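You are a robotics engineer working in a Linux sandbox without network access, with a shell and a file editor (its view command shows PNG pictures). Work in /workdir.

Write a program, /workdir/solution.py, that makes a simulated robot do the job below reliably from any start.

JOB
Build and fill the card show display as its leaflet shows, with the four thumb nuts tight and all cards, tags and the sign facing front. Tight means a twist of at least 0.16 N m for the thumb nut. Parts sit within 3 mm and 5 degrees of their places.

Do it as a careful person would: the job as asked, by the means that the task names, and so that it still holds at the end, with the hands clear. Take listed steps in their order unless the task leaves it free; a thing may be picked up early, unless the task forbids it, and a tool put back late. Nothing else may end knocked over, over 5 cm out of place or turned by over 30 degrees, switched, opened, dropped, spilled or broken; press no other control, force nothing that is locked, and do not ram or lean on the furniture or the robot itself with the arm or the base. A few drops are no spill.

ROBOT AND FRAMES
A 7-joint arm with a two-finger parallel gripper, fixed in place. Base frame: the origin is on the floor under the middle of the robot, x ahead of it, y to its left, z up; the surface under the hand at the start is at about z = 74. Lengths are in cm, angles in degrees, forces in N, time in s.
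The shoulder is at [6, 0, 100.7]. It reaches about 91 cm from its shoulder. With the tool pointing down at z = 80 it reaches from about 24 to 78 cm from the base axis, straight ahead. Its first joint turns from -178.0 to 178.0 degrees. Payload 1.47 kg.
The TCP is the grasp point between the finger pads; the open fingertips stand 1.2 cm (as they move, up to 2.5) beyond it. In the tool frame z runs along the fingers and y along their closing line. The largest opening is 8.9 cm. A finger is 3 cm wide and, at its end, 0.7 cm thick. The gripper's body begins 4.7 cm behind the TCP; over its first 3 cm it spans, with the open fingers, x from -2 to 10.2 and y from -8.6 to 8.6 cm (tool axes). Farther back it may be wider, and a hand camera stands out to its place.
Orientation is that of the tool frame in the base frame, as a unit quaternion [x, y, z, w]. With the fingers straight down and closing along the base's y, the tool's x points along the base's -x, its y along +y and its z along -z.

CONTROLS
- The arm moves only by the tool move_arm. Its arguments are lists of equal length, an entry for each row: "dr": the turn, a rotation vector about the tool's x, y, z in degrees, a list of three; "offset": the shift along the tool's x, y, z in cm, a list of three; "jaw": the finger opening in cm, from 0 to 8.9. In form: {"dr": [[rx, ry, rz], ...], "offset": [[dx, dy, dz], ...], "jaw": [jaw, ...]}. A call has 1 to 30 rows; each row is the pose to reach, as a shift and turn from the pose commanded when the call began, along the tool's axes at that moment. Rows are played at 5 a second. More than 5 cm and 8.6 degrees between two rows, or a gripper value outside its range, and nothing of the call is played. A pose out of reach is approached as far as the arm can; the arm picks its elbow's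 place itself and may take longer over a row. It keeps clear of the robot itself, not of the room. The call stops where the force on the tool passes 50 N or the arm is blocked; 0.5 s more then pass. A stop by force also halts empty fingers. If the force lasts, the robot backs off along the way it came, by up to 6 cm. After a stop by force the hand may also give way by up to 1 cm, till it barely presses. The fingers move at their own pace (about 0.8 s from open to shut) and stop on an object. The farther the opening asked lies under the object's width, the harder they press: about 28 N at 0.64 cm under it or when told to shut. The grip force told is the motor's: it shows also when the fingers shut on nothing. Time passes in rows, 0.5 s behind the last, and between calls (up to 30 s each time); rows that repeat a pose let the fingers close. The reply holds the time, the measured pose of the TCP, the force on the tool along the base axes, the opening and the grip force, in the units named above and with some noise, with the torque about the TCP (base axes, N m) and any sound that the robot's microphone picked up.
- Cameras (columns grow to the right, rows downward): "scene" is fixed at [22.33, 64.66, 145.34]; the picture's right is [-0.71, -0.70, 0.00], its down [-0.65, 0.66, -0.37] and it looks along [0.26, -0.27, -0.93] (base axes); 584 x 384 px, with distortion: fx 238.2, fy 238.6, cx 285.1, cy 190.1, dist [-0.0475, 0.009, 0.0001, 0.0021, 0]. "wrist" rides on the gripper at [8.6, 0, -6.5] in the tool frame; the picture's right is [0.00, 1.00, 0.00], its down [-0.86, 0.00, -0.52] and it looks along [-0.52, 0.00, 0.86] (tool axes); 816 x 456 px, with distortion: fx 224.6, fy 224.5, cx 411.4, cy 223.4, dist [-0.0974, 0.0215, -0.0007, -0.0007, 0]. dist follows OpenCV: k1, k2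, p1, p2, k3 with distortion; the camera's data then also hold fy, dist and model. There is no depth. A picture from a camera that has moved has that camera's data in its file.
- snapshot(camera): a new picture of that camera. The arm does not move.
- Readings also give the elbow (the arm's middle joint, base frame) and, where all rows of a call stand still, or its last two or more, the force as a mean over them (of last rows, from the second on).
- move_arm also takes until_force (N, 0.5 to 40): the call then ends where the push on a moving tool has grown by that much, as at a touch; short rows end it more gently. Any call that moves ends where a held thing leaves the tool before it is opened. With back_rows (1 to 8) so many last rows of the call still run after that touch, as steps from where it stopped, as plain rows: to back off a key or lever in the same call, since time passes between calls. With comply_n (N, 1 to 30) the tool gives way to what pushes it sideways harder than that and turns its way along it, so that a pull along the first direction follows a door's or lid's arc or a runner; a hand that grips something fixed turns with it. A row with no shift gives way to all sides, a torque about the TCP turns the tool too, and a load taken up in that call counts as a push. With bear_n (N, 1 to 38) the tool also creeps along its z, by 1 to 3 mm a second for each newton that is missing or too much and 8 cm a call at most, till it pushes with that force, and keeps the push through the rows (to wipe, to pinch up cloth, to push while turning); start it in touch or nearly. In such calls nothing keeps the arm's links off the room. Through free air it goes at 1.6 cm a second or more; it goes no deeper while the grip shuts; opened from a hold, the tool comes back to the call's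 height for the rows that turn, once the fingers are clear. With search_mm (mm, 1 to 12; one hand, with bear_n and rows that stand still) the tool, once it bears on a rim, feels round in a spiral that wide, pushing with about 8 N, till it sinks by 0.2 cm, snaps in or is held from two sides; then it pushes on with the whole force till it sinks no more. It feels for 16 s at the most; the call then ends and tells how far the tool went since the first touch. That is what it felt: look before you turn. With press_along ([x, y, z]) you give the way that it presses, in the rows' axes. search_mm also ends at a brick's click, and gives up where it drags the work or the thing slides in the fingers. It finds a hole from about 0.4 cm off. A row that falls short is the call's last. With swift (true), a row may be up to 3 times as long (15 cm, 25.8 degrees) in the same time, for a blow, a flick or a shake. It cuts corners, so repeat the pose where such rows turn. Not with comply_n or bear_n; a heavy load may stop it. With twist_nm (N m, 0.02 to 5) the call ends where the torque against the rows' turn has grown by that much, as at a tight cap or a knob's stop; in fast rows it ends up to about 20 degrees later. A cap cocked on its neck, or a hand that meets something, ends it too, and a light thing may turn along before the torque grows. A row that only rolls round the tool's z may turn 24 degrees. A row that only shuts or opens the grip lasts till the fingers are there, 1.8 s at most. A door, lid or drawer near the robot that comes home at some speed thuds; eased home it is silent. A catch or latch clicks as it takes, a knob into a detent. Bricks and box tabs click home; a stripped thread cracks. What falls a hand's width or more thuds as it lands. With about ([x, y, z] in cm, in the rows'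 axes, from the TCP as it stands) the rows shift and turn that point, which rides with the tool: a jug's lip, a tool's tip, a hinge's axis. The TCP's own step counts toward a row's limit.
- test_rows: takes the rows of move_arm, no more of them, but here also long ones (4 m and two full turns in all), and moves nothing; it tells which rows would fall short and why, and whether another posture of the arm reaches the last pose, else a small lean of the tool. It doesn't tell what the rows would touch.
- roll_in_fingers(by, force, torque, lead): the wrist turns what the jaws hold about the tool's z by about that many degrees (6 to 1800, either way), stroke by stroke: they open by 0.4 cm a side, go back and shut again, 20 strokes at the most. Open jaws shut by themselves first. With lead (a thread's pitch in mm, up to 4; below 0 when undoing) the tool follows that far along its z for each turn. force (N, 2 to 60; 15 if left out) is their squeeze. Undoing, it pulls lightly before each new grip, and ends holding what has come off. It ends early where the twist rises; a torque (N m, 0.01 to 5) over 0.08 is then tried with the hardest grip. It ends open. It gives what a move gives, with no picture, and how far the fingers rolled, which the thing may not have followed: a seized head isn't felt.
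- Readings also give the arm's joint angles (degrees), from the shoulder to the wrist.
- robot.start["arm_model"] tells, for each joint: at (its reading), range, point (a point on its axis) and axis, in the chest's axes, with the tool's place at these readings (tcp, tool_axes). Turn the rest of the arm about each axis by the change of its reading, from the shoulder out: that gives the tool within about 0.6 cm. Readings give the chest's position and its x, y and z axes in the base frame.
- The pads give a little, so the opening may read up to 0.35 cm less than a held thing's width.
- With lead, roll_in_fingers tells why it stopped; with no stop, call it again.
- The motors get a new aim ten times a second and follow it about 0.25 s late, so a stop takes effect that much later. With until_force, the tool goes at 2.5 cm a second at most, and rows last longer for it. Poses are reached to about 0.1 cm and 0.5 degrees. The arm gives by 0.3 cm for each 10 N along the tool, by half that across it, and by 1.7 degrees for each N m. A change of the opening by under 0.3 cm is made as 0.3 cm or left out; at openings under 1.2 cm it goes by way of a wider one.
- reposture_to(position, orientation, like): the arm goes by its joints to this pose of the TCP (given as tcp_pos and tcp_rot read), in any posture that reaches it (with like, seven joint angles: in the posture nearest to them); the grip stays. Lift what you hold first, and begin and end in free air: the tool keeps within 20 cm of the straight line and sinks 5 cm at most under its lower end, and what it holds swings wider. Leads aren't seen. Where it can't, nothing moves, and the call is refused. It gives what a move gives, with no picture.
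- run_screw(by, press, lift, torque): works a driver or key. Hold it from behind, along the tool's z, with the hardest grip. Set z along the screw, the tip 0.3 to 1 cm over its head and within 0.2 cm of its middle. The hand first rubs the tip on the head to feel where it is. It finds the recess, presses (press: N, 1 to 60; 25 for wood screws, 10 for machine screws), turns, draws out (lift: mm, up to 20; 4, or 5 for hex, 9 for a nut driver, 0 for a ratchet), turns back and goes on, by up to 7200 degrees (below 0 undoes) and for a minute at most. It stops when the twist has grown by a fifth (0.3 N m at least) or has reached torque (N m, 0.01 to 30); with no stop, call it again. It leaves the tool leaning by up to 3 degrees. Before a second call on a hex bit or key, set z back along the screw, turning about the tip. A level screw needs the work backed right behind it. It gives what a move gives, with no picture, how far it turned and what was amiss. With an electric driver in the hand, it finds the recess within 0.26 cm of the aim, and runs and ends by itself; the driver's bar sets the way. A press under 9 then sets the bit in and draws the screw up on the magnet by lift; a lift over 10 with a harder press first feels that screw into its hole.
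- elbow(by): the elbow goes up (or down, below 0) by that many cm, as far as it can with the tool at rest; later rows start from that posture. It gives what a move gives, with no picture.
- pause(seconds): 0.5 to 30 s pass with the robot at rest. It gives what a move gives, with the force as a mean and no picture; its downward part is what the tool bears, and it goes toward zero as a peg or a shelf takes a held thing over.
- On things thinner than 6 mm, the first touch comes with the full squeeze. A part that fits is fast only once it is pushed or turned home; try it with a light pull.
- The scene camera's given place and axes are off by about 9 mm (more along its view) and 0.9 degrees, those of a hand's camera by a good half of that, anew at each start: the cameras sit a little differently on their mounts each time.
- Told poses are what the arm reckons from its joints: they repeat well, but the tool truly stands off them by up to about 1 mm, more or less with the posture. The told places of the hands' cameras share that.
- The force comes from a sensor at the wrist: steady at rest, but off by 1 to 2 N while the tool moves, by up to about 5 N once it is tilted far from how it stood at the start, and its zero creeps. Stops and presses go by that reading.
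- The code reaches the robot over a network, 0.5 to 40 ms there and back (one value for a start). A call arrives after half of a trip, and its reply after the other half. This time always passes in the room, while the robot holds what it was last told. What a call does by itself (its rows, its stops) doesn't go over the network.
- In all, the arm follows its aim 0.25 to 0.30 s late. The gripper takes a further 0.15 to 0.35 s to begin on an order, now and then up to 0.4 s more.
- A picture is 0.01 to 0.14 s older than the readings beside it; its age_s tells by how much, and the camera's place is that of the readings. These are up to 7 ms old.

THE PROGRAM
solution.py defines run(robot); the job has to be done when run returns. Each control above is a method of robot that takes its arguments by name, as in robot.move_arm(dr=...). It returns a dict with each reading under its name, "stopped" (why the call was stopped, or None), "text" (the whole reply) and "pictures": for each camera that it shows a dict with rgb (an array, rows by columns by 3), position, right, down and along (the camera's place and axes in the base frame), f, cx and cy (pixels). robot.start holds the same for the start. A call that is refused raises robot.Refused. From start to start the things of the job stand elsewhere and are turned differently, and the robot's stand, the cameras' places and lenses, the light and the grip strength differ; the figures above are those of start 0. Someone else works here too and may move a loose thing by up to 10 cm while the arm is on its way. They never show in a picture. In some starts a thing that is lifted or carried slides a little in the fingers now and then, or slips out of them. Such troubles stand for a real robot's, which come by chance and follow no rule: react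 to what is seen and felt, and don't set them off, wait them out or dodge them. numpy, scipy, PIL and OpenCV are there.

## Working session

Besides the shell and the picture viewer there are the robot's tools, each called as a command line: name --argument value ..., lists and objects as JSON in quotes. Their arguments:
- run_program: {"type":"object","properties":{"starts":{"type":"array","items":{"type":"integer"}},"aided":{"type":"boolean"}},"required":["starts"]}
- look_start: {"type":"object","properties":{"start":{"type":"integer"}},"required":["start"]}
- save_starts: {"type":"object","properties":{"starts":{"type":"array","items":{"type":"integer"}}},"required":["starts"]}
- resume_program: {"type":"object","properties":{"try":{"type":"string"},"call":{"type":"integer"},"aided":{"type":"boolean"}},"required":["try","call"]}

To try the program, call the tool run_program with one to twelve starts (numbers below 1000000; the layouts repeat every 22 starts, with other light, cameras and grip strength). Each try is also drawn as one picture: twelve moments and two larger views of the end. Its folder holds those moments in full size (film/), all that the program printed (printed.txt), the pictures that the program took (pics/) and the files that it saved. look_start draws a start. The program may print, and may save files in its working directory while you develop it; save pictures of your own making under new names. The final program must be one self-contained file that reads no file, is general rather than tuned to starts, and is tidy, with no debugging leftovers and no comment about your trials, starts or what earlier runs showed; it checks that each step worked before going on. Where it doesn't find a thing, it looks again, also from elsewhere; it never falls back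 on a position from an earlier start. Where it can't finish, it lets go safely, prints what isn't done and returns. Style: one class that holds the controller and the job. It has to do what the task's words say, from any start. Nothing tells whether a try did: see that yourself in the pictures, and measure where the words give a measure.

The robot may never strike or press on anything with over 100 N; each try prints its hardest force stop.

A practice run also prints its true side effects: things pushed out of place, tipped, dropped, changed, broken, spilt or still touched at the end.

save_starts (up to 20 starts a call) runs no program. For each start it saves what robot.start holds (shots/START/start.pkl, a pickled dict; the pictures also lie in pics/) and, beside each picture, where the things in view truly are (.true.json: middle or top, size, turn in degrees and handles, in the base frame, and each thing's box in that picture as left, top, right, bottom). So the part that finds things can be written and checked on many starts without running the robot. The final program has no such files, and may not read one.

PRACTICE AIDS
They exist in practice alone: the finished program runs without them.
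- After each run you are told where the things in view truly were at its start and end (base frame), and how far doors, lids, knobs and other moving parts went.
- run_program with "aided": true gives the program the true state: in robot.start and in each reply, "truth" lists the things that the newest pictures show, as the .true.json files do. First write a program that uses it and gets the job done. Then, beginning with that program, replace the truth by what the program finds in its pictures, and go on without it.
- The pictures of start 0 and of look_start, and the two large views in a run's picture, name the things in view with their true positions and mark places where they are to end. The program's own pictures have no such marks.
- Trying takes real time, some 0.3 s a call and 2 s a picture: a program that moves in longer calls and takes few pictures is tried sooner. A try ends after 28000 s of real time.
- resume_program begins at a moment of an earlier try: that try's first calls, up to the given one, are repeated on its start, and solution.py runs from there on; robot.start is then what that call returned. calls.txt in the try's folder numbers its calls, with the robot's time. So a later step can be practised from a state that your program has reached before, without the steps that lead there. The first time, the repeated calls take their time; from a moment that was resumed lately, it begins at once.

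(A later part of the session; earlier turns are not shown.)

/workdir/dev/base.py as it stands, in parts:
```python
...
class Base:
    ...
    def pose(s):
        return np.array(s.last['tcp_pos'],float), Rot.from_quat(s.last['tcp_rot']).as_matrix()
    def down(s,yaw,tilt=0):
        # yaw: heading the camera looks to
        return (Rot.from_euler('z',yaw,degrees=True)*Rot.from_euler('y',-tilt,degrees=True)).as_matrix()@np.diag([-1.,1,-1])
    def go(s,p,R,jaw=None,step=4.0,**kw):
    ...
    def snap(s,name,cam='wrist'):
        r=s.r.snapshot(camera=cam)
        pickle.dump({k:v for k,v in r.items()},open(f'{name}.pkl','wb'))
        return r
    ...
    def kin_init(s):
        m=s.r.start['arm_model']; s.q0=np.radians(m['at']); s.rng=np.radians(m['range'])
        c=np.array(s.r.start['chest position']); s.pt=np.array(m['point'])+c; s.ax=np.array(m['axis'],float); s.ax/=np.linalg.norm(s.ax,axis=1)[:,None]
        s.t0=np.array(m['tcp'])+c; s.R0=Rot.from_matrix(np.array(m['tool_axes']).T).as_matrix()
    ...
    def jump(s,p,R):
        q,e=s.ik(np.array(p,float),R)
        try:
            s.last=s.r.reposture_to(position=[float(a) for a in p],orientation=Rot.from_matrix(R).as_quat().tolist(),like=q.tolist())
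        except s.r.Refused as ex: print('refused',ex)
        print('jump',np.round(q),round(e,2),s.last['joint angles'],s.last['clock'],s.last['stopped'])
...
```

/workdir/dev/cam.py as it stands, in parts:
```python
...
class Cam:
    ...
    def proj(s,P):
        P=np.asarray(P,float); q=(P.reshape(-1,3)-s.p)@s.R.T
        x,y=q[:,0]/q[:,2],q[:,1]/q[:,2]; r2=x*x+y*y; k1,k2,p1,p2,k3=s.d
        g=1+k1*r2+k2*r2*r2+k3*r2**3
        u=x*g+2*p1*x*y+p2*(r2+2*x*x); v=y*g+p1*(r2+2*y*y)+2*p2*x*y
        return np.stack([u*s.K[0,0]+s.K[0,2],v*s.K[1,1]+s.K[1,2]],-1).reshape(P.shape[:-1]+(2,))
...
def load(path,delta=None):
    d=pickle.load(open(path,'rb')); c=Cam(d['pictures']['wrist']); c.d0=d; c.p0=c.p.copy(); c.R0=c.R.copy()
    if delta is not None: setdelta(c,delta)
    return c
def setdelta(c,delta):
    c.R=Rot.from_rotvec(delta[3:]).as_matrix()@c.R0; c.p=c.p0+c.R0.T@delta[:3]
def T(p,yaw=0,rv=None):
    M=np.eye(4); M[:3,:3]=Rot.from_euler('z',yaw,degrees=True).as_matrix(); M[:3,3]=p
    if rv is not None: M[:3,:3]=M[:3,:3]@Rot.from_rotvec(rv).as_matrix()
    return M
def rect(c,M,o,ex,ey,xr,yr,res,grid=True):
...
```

View /workdir/view/a.png

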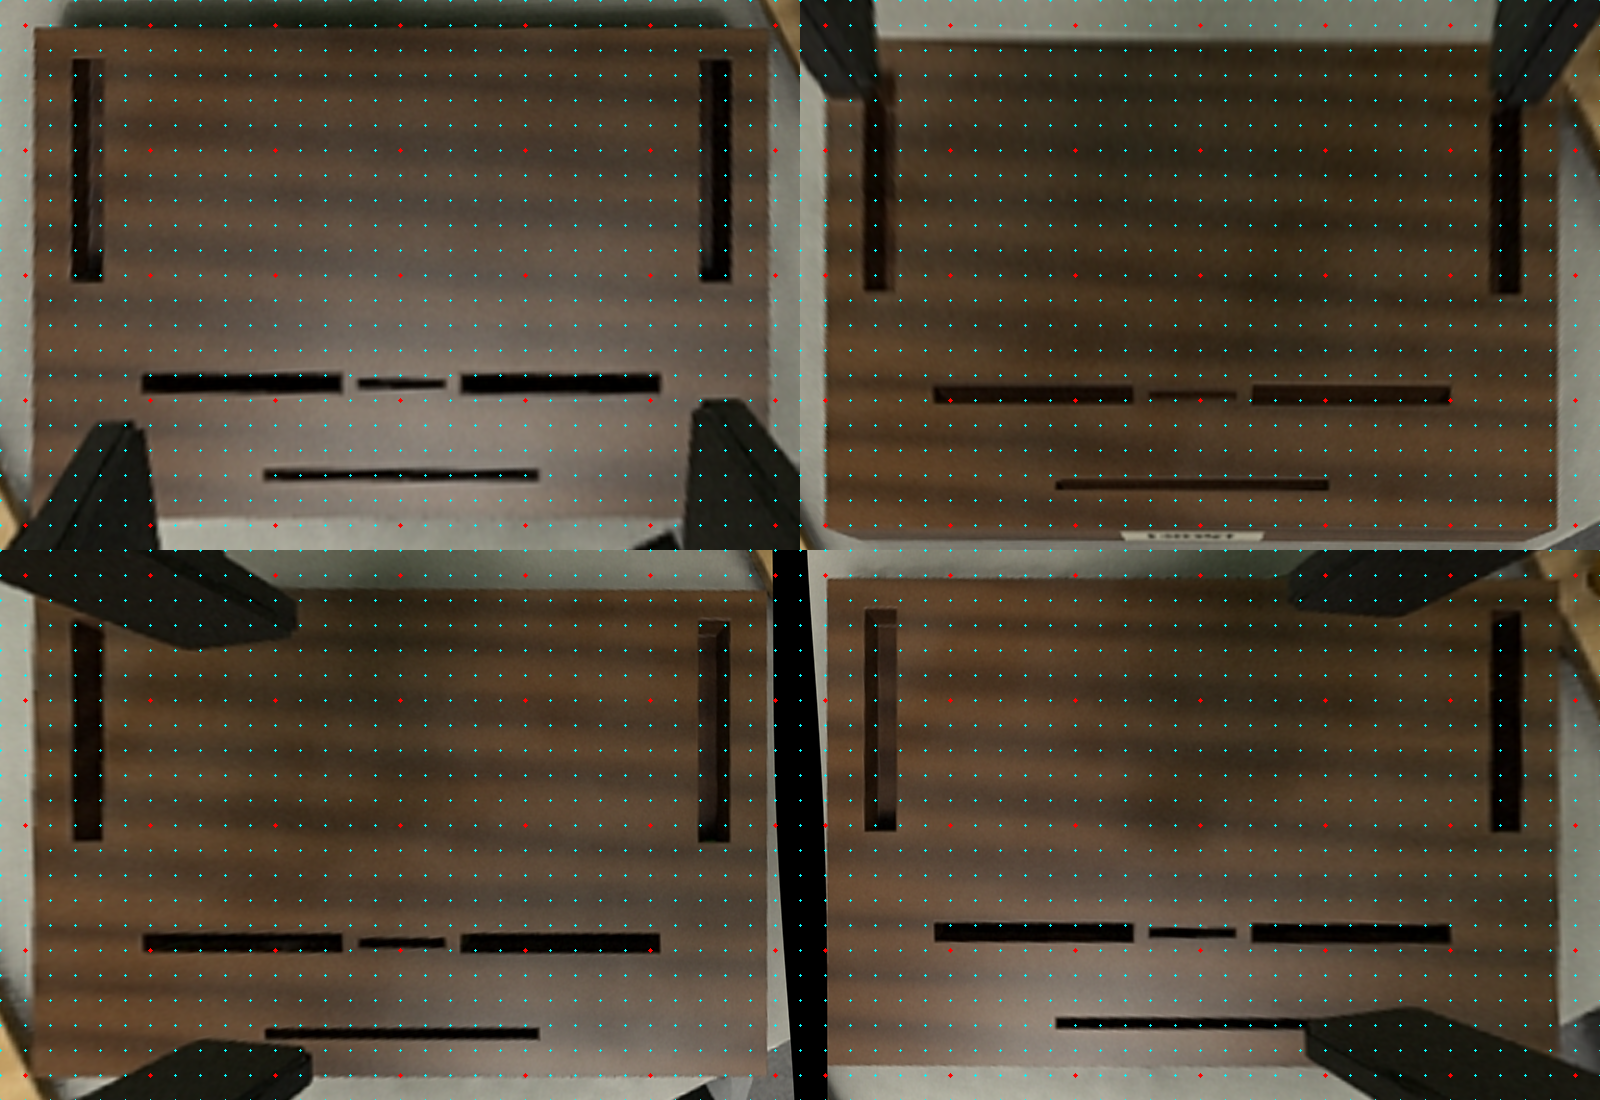

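```bash
cd /workdir; cat > dev/meas.py <<'E'
import sys; sys.path.insert(0,'dev')
from cam import *
from scipy.optimize import least_squares
E3=np.eye(3)
def seg(a,b,n1,n2,n,dark=0):
    a,b=np.array(a,float),np.array(b,float); t=(np.arange(n)+.5)/n; t=.5+(t-.5)*(1-min(.5,.3/np.linalg.norm(b-a)))
    d=(b-a)/np.linalg.norm(b-a)
    return np.c_[a+t[:,None]*(b-a),np.tile(np.r_[d,n1,n2,dark],(n,1))]
def box(lo,hi,n,skip=()):
    out=[]; c=[lo,hi]
    for ax in range(3):
        i,j=(ax+1)%3,(ax+2)%3
        for si in(0,1):
            for sj in (0,1):
                if (i,si) in skip or (j,sj) in skip: continue
                a=np.zeros(3);a[i]=c[si][i];a[j]=c[sj][j];b=a.copy();a[ax]=lo[ax];b[ax]=hi[ax]
                out.append(seg(a,b,E3[i]*(2*si-1),E3[j]*(2*sj-1),n[ax]))
    return np.vstack(out)
def slot(cx,cy,lx,ly,z,nx,ny):
    o=[]
    for s in(-1,1):
        o.append(seg([cx-lx/2,cy+s*ly/2,z],[cx+lx/2,cy+s*ly/2,z],E3[2],-s*E3[1],nx,1))
        o.append(seg([cx+s*lx/2,cy-ly/2,z],[cx+s*lx/2,cy+ly/2,z],E3[2],-s*E3[0],ny,1))
    return np.vstack(o)
def circ(cx,cy,z,r,n,hole=False,up=1):
    a=np.arange(n)*2*np.pi/n; u=np.c_[np.cos(a),np.sin(a),0*a]
    return np.c_[u*r+[cx,cy,z],np.cross(E3[2],u),np.tile(E3[2]*up,(n,1)),-u if hole else u,np.full(n,float(hole))]
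def cyl(cx,cy,z0,z1,r,n,eye):
    v=eye[:2]-[cx,cy]; L=np.linalg.norm(v); a=np.arctan2(v[1],v[0]); b=np.arccos(min(.999,r/L)); o=[]
    for s in(-1,1):
        u=np.array([np.cos(a+s*b),np.sin(a+s*b),0]); f=np.r_[v/L,0]
        o.append(seg(u*r+[cx,cy,z0],u*r+[cx,cy,z1],f,-f,n))
    return np.vstack(o)
def hidden(P,eye,boxes):
    h=np.zeros(len(P),bool); d=eye-P; L=np.linalg.norm(d,axis=1); d=d/L[:,None]; d[np.abs(d)<1e-9]=1e-9
    for lo,hi in boxes:
        t0=(np.array(lo)+.02-P)/d; t1=(np.array(hi)-.02-P)/d
        a=np.minimum(t0,t1).max(1); b=np.maximum(t0,t1).min(1)
        h|=(a<b)&(b>0)&(a<L)
    return h
GM=np.ones((456,816),np.uint8); cv2.fillPoly(GM,[np.array([[100,456],[225,345],[262,330],[300,258],[335,258],[342,320],[320,388],[510,388],[490,320],[497,258],[535,258],[570,330],[610,345],[735,456]])],0)
def measure(c,uv,nr,rad,dark):
    if not hasattr(c,'im'): c.im=cv2.GaussianBlur(c.rgb.astype(np.float32),(0,0),.6)
    s=np.arange(-rad-1,rad+1.01,.25); tg=np.c_[-nr[:,1],nr[:,0]]; pr=0
    for k in(-1,0,1):
        q=(uv[:,None]+s[None,:,None]*nr[:,None]+k*tg[:,None]).astype(np.float32)
        pr=pr+cv2.remap(c.im,q[...,0],q[...,1],cv2.INTER_CUBIC)/3
    g=pr[:,4:]-pr[:,:-4]; s=s[2:-2]; m=np.linalg.norm(g,axis=2)
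    m[(g.sum(2)*dark[:,None])>0]=0
    pk=np.zeros_like(m); pk[:,1:-1]=m[:,1:-1]*((m[:,1:-1]>=m[:,2:])&(m[:,1:-1]>m[:,:-2]))
    i=np.clip((np.sqrt(pk)*np.exp(-.5*(s/rad*1.3)**2)).argmax(1),1,len(s)-2); r=np.arange(len(i))
    a,b,cc=m[r,i-1],m[r,i],m[r,i+1]
    return s[i]+.25*np.clip(.5*(a-cc)/np.minimum(a-2*b+cc,-1e-6),-.5,.5),pk[r,i]
def solve(fun,x0,cams,sig,rads=(6,4,2.5,1.5,1.5),delta=None,minc=6,draw=None):
    """fun(x,eye_world)-> list of (M, edges, boxes); if delta is None the last six of x are the mount"""
    x=np.array(x0,float); x0=x.copy(); sig=np.array(sig,float)
    def world(x,c):
        setdelta(c,x[-6:] if delta is None else delta); L=fun(x,c)
        return L,np.vstack([e[:,:3]@M[:3,:3].T+M[:3,3] for M,e,b in L])
    for rad in rads:
        obs=[]
        for c in cams:
            L,P=world(x,c); ee=np.vstack([np.c_[e[:,3:6]@M[:3,:3].T,e[:,6:9]@M[:3,:3].T,e[:,9:12]@M[:3,:3].T,e[:,12]] for M,e,b in L])
            v=c.p-P; v/=np.linalg.norm(v,axis=1)[:,None]; f1=(v*ee[:,3:6]).sum(1); f2=(v*ee[:,6:9]).sum(1)
            ok=(np.maximum(f1,f2)>.05)&(-v@c.R[2]>.45)
            for M,e,b in L: ok&=~hidden((P-M[:3,3])@M[:3,:3],(c.p-M[:3,3])@M[:3,:3],b)
            uv=c.proj(P); ok&=(uv>5).all(1)&(uv[:,0]<810)&(uv[:,1]<450); idx=np.where(ok)[0]; idx=idx[getattr(c,'gm',GM)[uv[idx,1].astype(int),uv[idx,0].astype(int)]>0]
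            if len(idx)==0: continue
            t=c.proj(P[idx]+.01*ee[idx,:3])-uv[idx]; t/=np.linalg.norm(t,axis=1)[:,None]; nr=np.c_[-t[:,1],t[:,0]]
            dk=np.sign(((c.proj(P[idx]+.01*ee[idx,6:9])-uv[idx])*nr).sum(1))*ee[idx,9]
            off,st=measure(c,uv[idx],nr,rad,dk); g=st>minc
            obs.append((c,idx[g],uv[idx][g]+off[g,None]*nr[g],nr[g],np.minimum(1,st[g]/25)**.5,uv[idx]))
        def res(x): return np.concatenate([((c.proj(world(x,c)[1][i])-q)*n).sum(1)*w/.3 for c,i,q,n,w,_ in obs])
        for it in range(3):
            r=res(x); J=np.array([(res(x+1e-4*e)-r)/1e-4 for e in np.eye(len(x))]).T
            w=1/(1+(r/max(1,rad*.8))**2); H=J.T@(J*w[:,None])+np.diag(1/sig**2)
            x=x-np.linalg.solve(H,J.T@(w*r)+(x-x0)/sig**2)
    r=res(x); print('n',len(r),'med px',np.median(np.abs(r))*.3)
    if draw:
        ims=[]
        for c,i,q,n,w,uv in obs:
            uv=c.proj(world(x,c)[1][i]); lo=np.maximum(uv.min(0)-10,0).astype(int); hi=np.minimum(uv.max(0)+10,[816,456]).astype(int); k=min(800/(hi[0]-lo[0]),500/(hi[1]-lo[1]))
            im=cv2.warpAffine(c.rgb[...,::-1],np.array([[k,0,-k*lo[0]],[0,k,-k*lo[1]]]),(800,500),flags=cv2.INTER_CUBIC)
            for a,b in zip(uv,q):
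                cv2.circle(im,tuple(np.round((a-lo)*k).astype(int)),1,(0,255,0) if np.linalg.norm(a-b)<.6 else (0,0,255),-1)
            ims.append(im)
        ims=ims[:draw]
        if len(ims)%2: ims.append(ims[0]*0)
        cv2.imwrite('view/a.png',np.vstack([np.hstack(ims[i:i+2]) for i in range(0,len(ims),2)]))
    return x,np.sqrt(np.diag(np.linalg.inv(H)))
E
cat > dev/m1.py <<'E'
from meas import *
np.set_printoptions(precision=3,suppress=True,linewidth=150)
cams=[load(f'runs/005_start0/{n}.pkl') for n in ('p0','p1','p2','p3','k2','k3','t2','t1')]
def fun(x,c):
    M=T(x[:3],x[3]); sx,sy,sw,sl,cx,cy,cl,cw,tl,tw,gy,gl,gw,L,W=x[4:19]
    e=[box([-L/2,-W/2,-2.2],[L/2,W/2,0],(30,20,1),skip=[(2,0)])]
    for s in(-1,1): e+=[slot(s*sx,sy,sw,sl,0,2,12),slot(s*cx,cy,cl,cw,0,12,1)]
    e+=[slot(0,cy,tl,tw,0,6,1),slot(0,gy,gl,gw,0,15,1)]
    return [(M,np.vstack(e),[])]
g=[12.8,4.4,1.3,9.1,6.5,-4.5,8.15,.75,3.55,.42,-8.25,11.15,.42,30,20]
x0=[40.2,39.7,76.2,-72]+g+[0]*6
x,s=solve(fun,x0,cams[:4],[.2,.2,.001,1]+[1e-3]*15+[1]*3+[.02]*3,rads=(8,6,4,3))
x,s=solve(fun,x,cams,[.2,.2,.3,1]+[.3]*15+[1]*3+[.02]*3,rads=(3,2,1.5,1.5),draw=4)
print(x[:4]); print('sx,sy,sw,sl,cx,cy,cl,cw,tl,tw,gy,gl,gw,L,W'); print(x[4:19]); print(x[-6:-3],np.degrees(x[-3:])); print(s)
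np.save('dev/delta0.npy',x[-6:])
E
python3 dev/m1.py
```

```text
n 868 med px 0.2436366907462545
n 1634 med px 0.1918686910825254
[ 40.059  39.81   76.098 -72.068]
sx,sy,sw,sl,cx,cy,cl,cw,tl,tw,gy,gl,gw,L,W
[12.787  4.189  1.301  9.088  6.493 -4.507  8.149  0.78   3.555  0.392 -8.21  11.165  0.432 29.949 19.969]
[-0.211  0.199 -0.264] [-0.173 -0.013  0.01 ]
[0.002 0.002 0.01  0.008 0.002 0.005 0.004 0.009 0.007 0.003 0.014 0.003 0.023 0.007 0.003 0.025 0.005 0.005 0.005 0.002 0.008 0.008 0.    0.
 0.   ]
```

```bash
cd /workdir; cat > dev/t.py <<'E'
from meas import *
d=np.load('dev/delta0.npy')
L=lambda n:load(f'runs/005_start0/{n}.pkl',d)
M=T([58.7,17,74.9],-45)
ims=[rect(L('k0'),M,[-.6,0,0],[0,1,0],[0,0,1],(-7,7),(-1,12),.025),rect(L('k0'),M,[0,0,0],[0,1,0],[0,0,1],(-7,7),(-1,12),.025),rect(L('k1'),M,[.6,0,0],[0,1,0],[0,0,1],(-7,7),(-1,12),.025)]
M=T([68,17.6,77.1],45)
b=[rect(L(n),M,[0,0,0],[1,0,0],[0,1,0],(-16.8,16.8),(-2.5,2.5),.02) for n in('k1','k4')]
cv2.imwrite('view/a.png',np.vstack([np.hstack(ims)]+[x[:,:1680] for x in b]))
E
python3 dev/t.py
```

```text
(no output)
```

View /workdir/view/a.png

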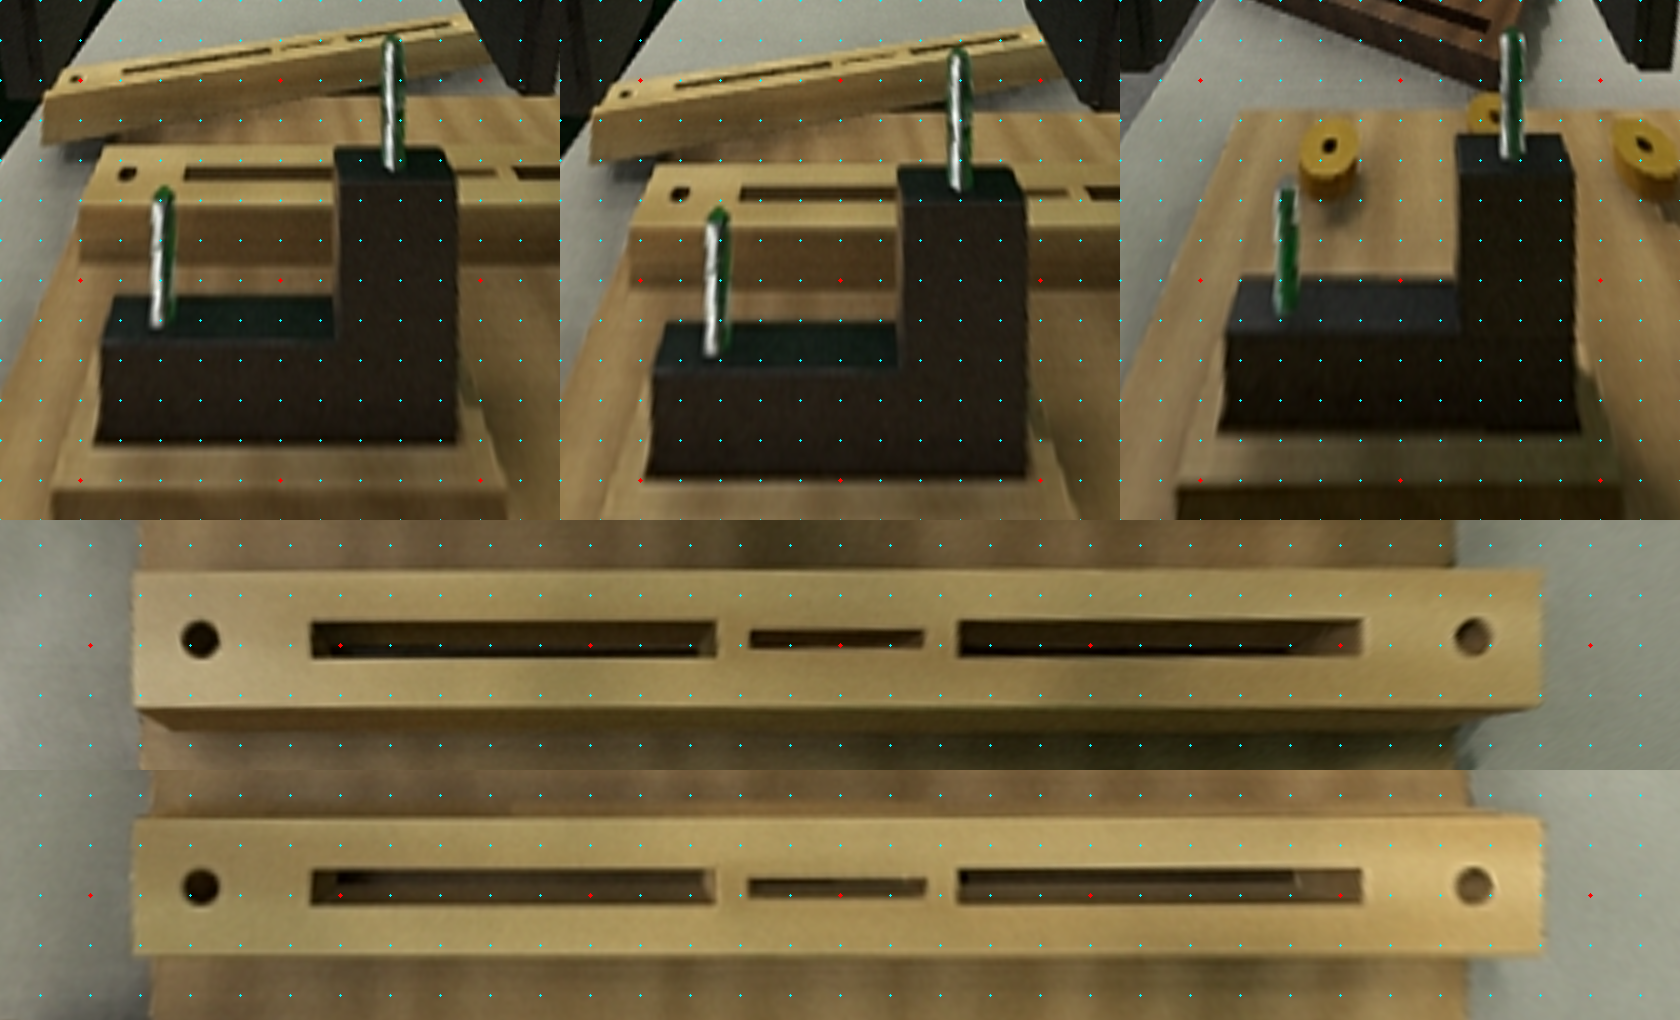

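```bash
cd /workdir; cat > dev/m2.py <<'E'
from meas import *
np.set_printoptions(precision=3,suppress=True,linewidth=150)
d=np.load('dev/delta0.npy')
cams=[load(f'runs/005_start0/{n}.pkl') for n in ('k0','k1','k2','k3','k4')]
def side(h1,h2,yu,sy,sl,sr,t,L,eye):
    e=[];X,Y,Z=E3
    for s in(-1,1):
        x=s*t/2
        e+=[seg([x,-L/2,h1],[x,yu,h1],Z,s*X,10),seg([x,yu,h2],[x,L/2,h2],Z,s*X,6),seg([x,-L/2,0],[x,-L/2,h1],-Y,s*X,6),seg([x,yu,h1],[x,yu,h2],-Y,s*X,8),seg([x,L/2,0],[x,L/2,h2],Y,s*X,12)]
    for y,h,n in((-L/2,h1,-Y),(yu,h2,-Y),(L/2,h2,Y)): e.append(seg([-t/2,y,h],[t/2,y,h],Z,n,3))
    for y,h in((-sy,h1),(sy,h2)): e+=[cyl(0,y,h,h+sl,sr,8,eye),circ(0,y,h+sl,sr,8)]
    return np.vstack(e),[([-t/2,-L/2,0],[t/2,L/2,h1]),([-t/2,yu,0],[t/2,L/2,h2])]
def fun(x,c):
    o=[]; B=T(x[:3],x[3]); hl,hw,hh,x0,x1,y0,y1=x[12:19]
    for y in(0,14):
        M=B@T([0,y,0]); e,b=side(*x[4:12],(c.p-M[:3,3])@M[:3,:3]); o.append((M,e,b))
        o.append((M,box([-hw/2,-hl/2,0],[hw/2,hl/2,hh],(3,12,1),skip=[(2,0)]),[([-hw/2,-hl/2,0],[hw/2,hl/2,hh])]))
    o.append((B,box([x0,y0,-.9],[x1,y1,0],(20,28,1),skip=[(2,0)]),[]))
    R=T(x[19:22],x[22]); L,W,hx,hr,cx,cl,cw,tl,tw=x[23:32]
    e=[box([-L/2,-W/2,-2.2],[L/2,W/2,0],(30,3,1),skip=[(2,0)]),slot(0,0,tl,tw,0,6,1)]
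    for s in(-1,1): e+=[slot(s*cx,0,cl,cw,0,12,1),circ(s*hx,0,0,hr,12,True)]
    o.append((R,np.vstack(e),[([-L/2,-W/2,-2.2],[L/2,W/2,0])]))
    nr,nh,nz=x[32:35]; N=T([x[35],x[36],x[2]+nz])
    o.append((N,np.vstack([circ(0,0,0,nr,24),circ(0,0,0,nh,10,True)]),[]))
    return o
c=cams[3]; setdelta(c,d); B=T([58.6,17.05,74.8],-45)
print((c.onz([[1127-816,471-456],[1367-816,474-456],[1148-816,746-456],[1160-816,520-456],[1162-816,592-456],[1152-816,651-456],[1169-816,714-456]],np.array([74.8]*3+[76.3]*4))-B[:3,3])@B[:3,:3])
x0=[58.6,17.05,74.8,-45, 3.5,7.5,1.5,3,3.3,.28,1.2,9, 11.2,3.4,1.0,-9,14,-7,21, 67.9,17.6,77,45, 28.4,2.8,12.8,.4,6.5,8.15,.75,3.55,.42, 1.25,.3,1.5,51.9,19.45]
sig=[.2,.2,.1,1]+[.2]*8+[.3]*3+[1]*4+[.2,.2,.2,1]+[.2]*9+[.2]*5
x,s=solve(fun,x0,cams,sig,rads=(4,4,3,2,1.5,1.5),delta=d,draw=4)
print(x[:4]);print('h1,h2,yu,sy,sl,sr,t,L',x[4:12]);print('holder,board',x[12:19]);print(x[19:23]);print('L,W,hx,hr,cx,cl,cw,tl,tw',x[23:32]);print('nut',x[32:])
E
python3 dev/m2.py
```

```text
[[-9.847 21.843  0.   ]
 [13.904 21.892  0.   ]
 [-9.96  -8.097  0.   ]
 [-6.335 16.642  1.5  ]
 [-6.436 10.041  1.5  ]
 [-7.848  4.157  1.5  ]
 [-6.504 -2.972  1.5  ]]
n 2358 med px 0.24037448247692111
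[ 58.61   17.035  74.809 -44.984]
h1,h2,yu,sy,sl,sr,t,L [3.552 7.59  1.508 2.976 3.226 0.275 1.174 8.913]
holder,board [10.752  3.002  0.251 -8.633 13.863 -6.616 20.482]
[67.859 17.676 77.04  45.05 ]
L,W,hx,hr,cx,cl,cw,tl,tw [28.285  2.748 12.771  0.36   6.487  8.126  0.742  3.497  0.387]
nut [ 1.231  0.304  1.537 51.912 19.514]
```

View /workdir/view/a.png

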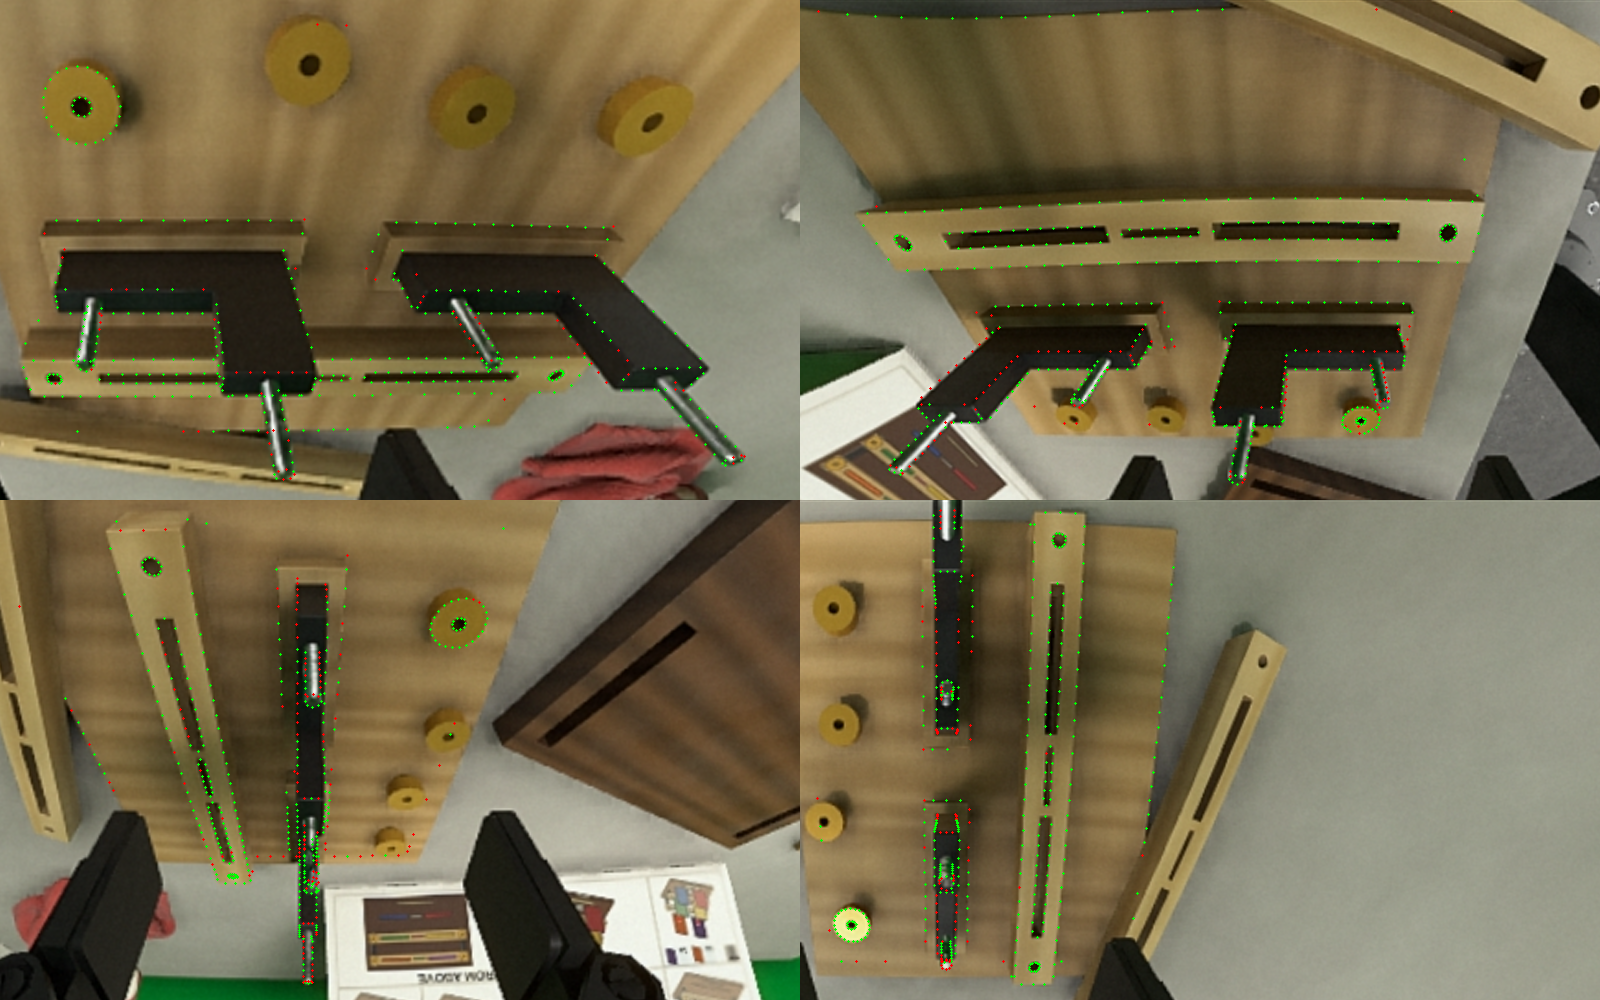

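```bash
cd /workdir; cat > dev/t.py <<'E'
from meas import *
d=np.load('dev/delta0.npy')
L=lambda n:load(f'runs/005_start0/{n}.pkl',d)
M=T([8,61.35,74.8],-45)
ims=[rect(L(n),M,[0,0,0],[1,0,0],[0,1,0],(-8,21),(-6,28),.055) for n in('t2','c1','t0')]
cv2.imwrite('view/a.png',np.hstack(ims))
E
python3 dev/t.py; python3 - <<'E'
import json,numpy as np
for s in (0,8,10):
  th={t['name']:t for t in json.load(open(f'/workdir/shots/{s}/pics/000_scene.true.json'))['things']}
  b=th['blue card slab']; a=np.radians(b['yaw']); R=np.array([[np.cos(a),np.sin(a)],[-np.sin(a),np.cos(a)]])
  print([(n[:6],np.round(R@(np.array(t['centre'][:2])-b['centre'][:2]),1).tolist()) for n,t in th.items() if 'card' in n or 'tag' in n or 'sign' in n])
E
```

```text
[('red ca', [-0.1, 13.8]), ('blue c', [0.0, 0.0]), ('yellow', [0.0, 23.1]), ('green ', [0.0, 9.2]), ('purple', [0.0, 18.4]), ('orange', [-0.1, 4.6]), ('white ', [12.0, 6.0]), ('pink p', [12.0, 12.0]), ('teal p', [12.0, -0.0]), ('displa', [11.8, 20.0])]
[('red ca', [0.0, 13.8]), ('blue c', [0.0, 0.0]), ('yellow', [0.0, 23.0]), ('green ', [0.0, 9.2]), ('purple', [0.0, 18.4]), ('orange', [0.0, 4.6]), ('white ', [12.0, 6.0]), ('pink p', [12.0, 12.0]), ('teal p', [12.0, -0.0]), ('displa', [11.8, 20.0])]
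[('red ca', [-0.1, 13.8]), ('blue c', [0.0, 0.0]), ('yellow', [-0.1, 23.0]), ('green ', [0.0, 9.2]), ('purple', [-0.1, 18.4]), ('orange', [0.0, 4.6]), ('white ', [12.0, 6.1]), ('pink p', [11.9, 12.1]), ('teal p', [12.0, 0.1]), ('displa', [11.7, 20.0])]
```

View /workdir/view/a.png

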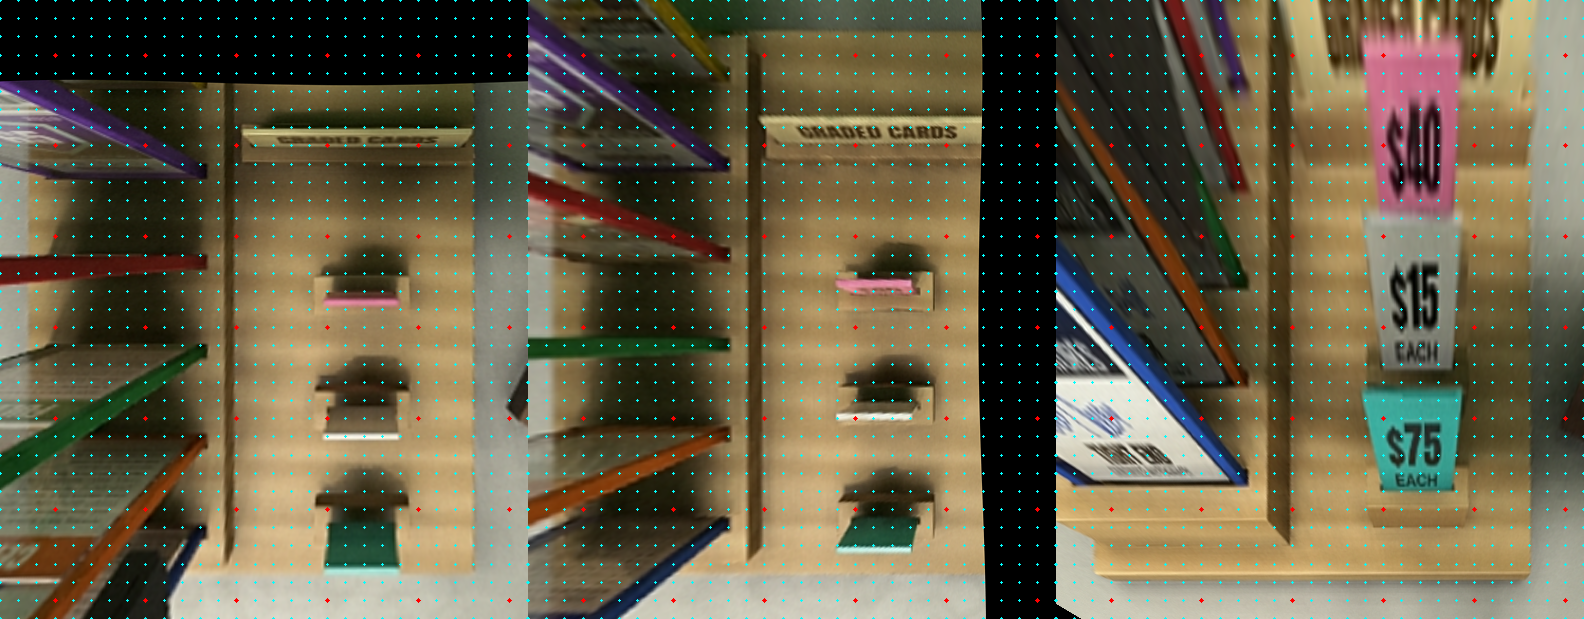

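```bash
cd /workdir; cat > dev/m3.py <<'E'
from meas import *
np.set_printoptions(precision=3,suppress=True,linewidth=150)
d=np.load('dev/delta0.npy')
cams=[load(f'runs/005_start0/{n}.pkl') for n in ('t0','t1','t2','c0','c1')]
def bx(M,lo,hi,n): return (M,box(lo,hi,n,skip=[(2,0)]),[(lo,hi)])
def fun(x,c):
    B=T(x[:3],x[3]); x0,x1,y0,y1,bw,b0,b1,bh,hl,hw,hh,gl=x[4:16]; o=[bx(B,[x0,y0,-.9],[x1,y1,0],(20,28,1))]
    o.append((B,box([-bw,b0,0],[bw,b1,bh],(8,20,2)),[([-bw,b0,-.1],[bw,b1,bh])]))
    for i in range(6): o.append(bx(B,[-4,4.6*i-.3,0],[4,4.6*i+.3,13.6],(8,1,12)))
    for i in range(3):
        o.append(bx(B,[10.3,6*i-.15,0],[13.7,6*i+.15,4.2],(6,1,6)))
        o.append((B,box([12-hl,6*i-hw,0],[12+hl,6*i+hw,hh],(6,3,2)),[([12-hl,6*i-hw,-.1],[12+hl,6*i+hw,hh])]))
    o.append(bx(B,[6.3,19.85,0],[17.3,20.15,3],(12,1,4)))
    o.append((B,box([11.8-gl,20-hw,0],[11.8+gl,20+hw,hh],(12,3,2)),[([11.8-gl,20-hw,-.1],[11.8+gl,20+hw,hh])]))
    return o
x0=[7.9,61.4,74.8,-45,-6,18,-3.5,26.5,5.4,-2,25,2,2.5,.9,1,6.2]
x,s=solve(fun,x0,cams,[.2,.2,.1,1]+[.5]*12,rads=(6,6,4,3,2,1.5,1.5),delta=d,draw=4)
print(x[:4]);print('x0,x1,y0,y1,bw,b0,b1,bh,hl,hw,hh,gl',x[4:])
E
python3 dev/m3.py; cp view/a.png view/b.png; sed -i 's/11.2,3.4,1.0,-9,14,-7,21/10.7,2.9,1.0,-10,14,-8,22/; s/o.append((M,box(\[-hw\/2,-hl\/2,0\],\[hw\/2,hl\/2,hh\],(3,12,1),skip=\[(2,0)\])/o.append((M,box([-hw\/2,-hl\/2,0],[hw\/2,hl\/2,hh],(3,12,1))/' dev/m2.py; python3 dev/m2.py | tail -7
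```

```text
n 2025 med px 0.34955394228474984
[  7.863  61.326  74.832 -44.929]
x0,x1,y0,y1,bw,b0,b1,bh,hl,hw,hh,gl [-5.744 18.115 -3.481 26.382  4.98  -1.944 25.039  1.579  2.48   0.966  1.126  6.067]
n 2598 med px 0.228753878719188
[ 58.611  17.034  74.807 -44.971]
h1,h2,yu,sy,sl,sr,t,L [3.553 7.592 1.509 2.973 3.224 0.275 1.173 8.915]
holder,board [10.574  2.741  1.182 -9.955 13.865 -7.951 21.94 ]
[67.859 17.676 77.04  45.05 ]
L,W,hx,hr,cx,cl,cw,tl,tw [28.285  2.748 12.771  0.36   6.487  8.126  0.742  3.497  0.387]
nut [ 1.232  0.303  1.54  51.911 19.514]
```

View /workdir/view/b.png

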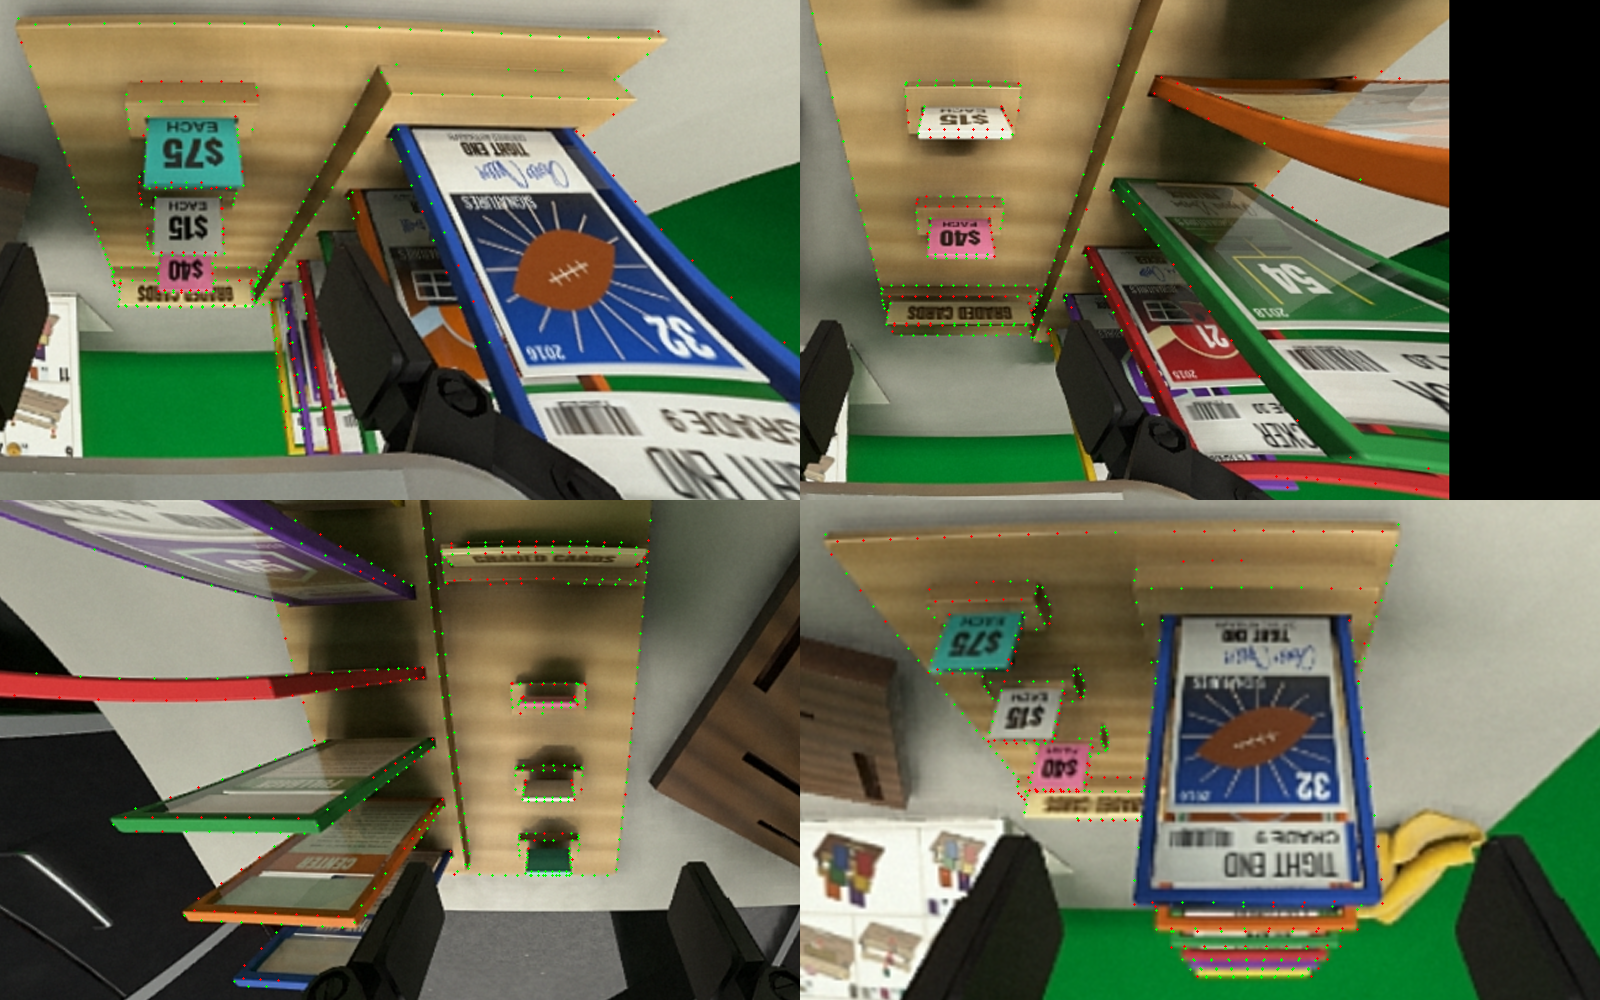

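```bash
cd /workdir; cat dev/base.py > solution.py; cat >> solution.py <<'E'
def run(robot):
    b=Base(robot); b.kin_init()
    p,R=b.pose(); b.go([p[0],p[1],110],R)
    az0=np.degrees(np.arctan2(p[1],p[0]-6))
    azs=[-25,25,75] if az0<25 else [75,25,-25]
    for i,az in enumerate(azs):
        a=np.radians(az); p=[6+55*np.cos(a),55*np.sin(a),110]; R=b.down(az+180)
        if i==0: b.jump(p,R)
        else: b.go(p,R)
        b.last=robot.pause(seconds=.5)
        b.snap(f's{az}')
        print(b.last['joint angles'],np.round(np.array(b.last['tcp_pos'])-p,2))
E
```

```text
(no output)
```

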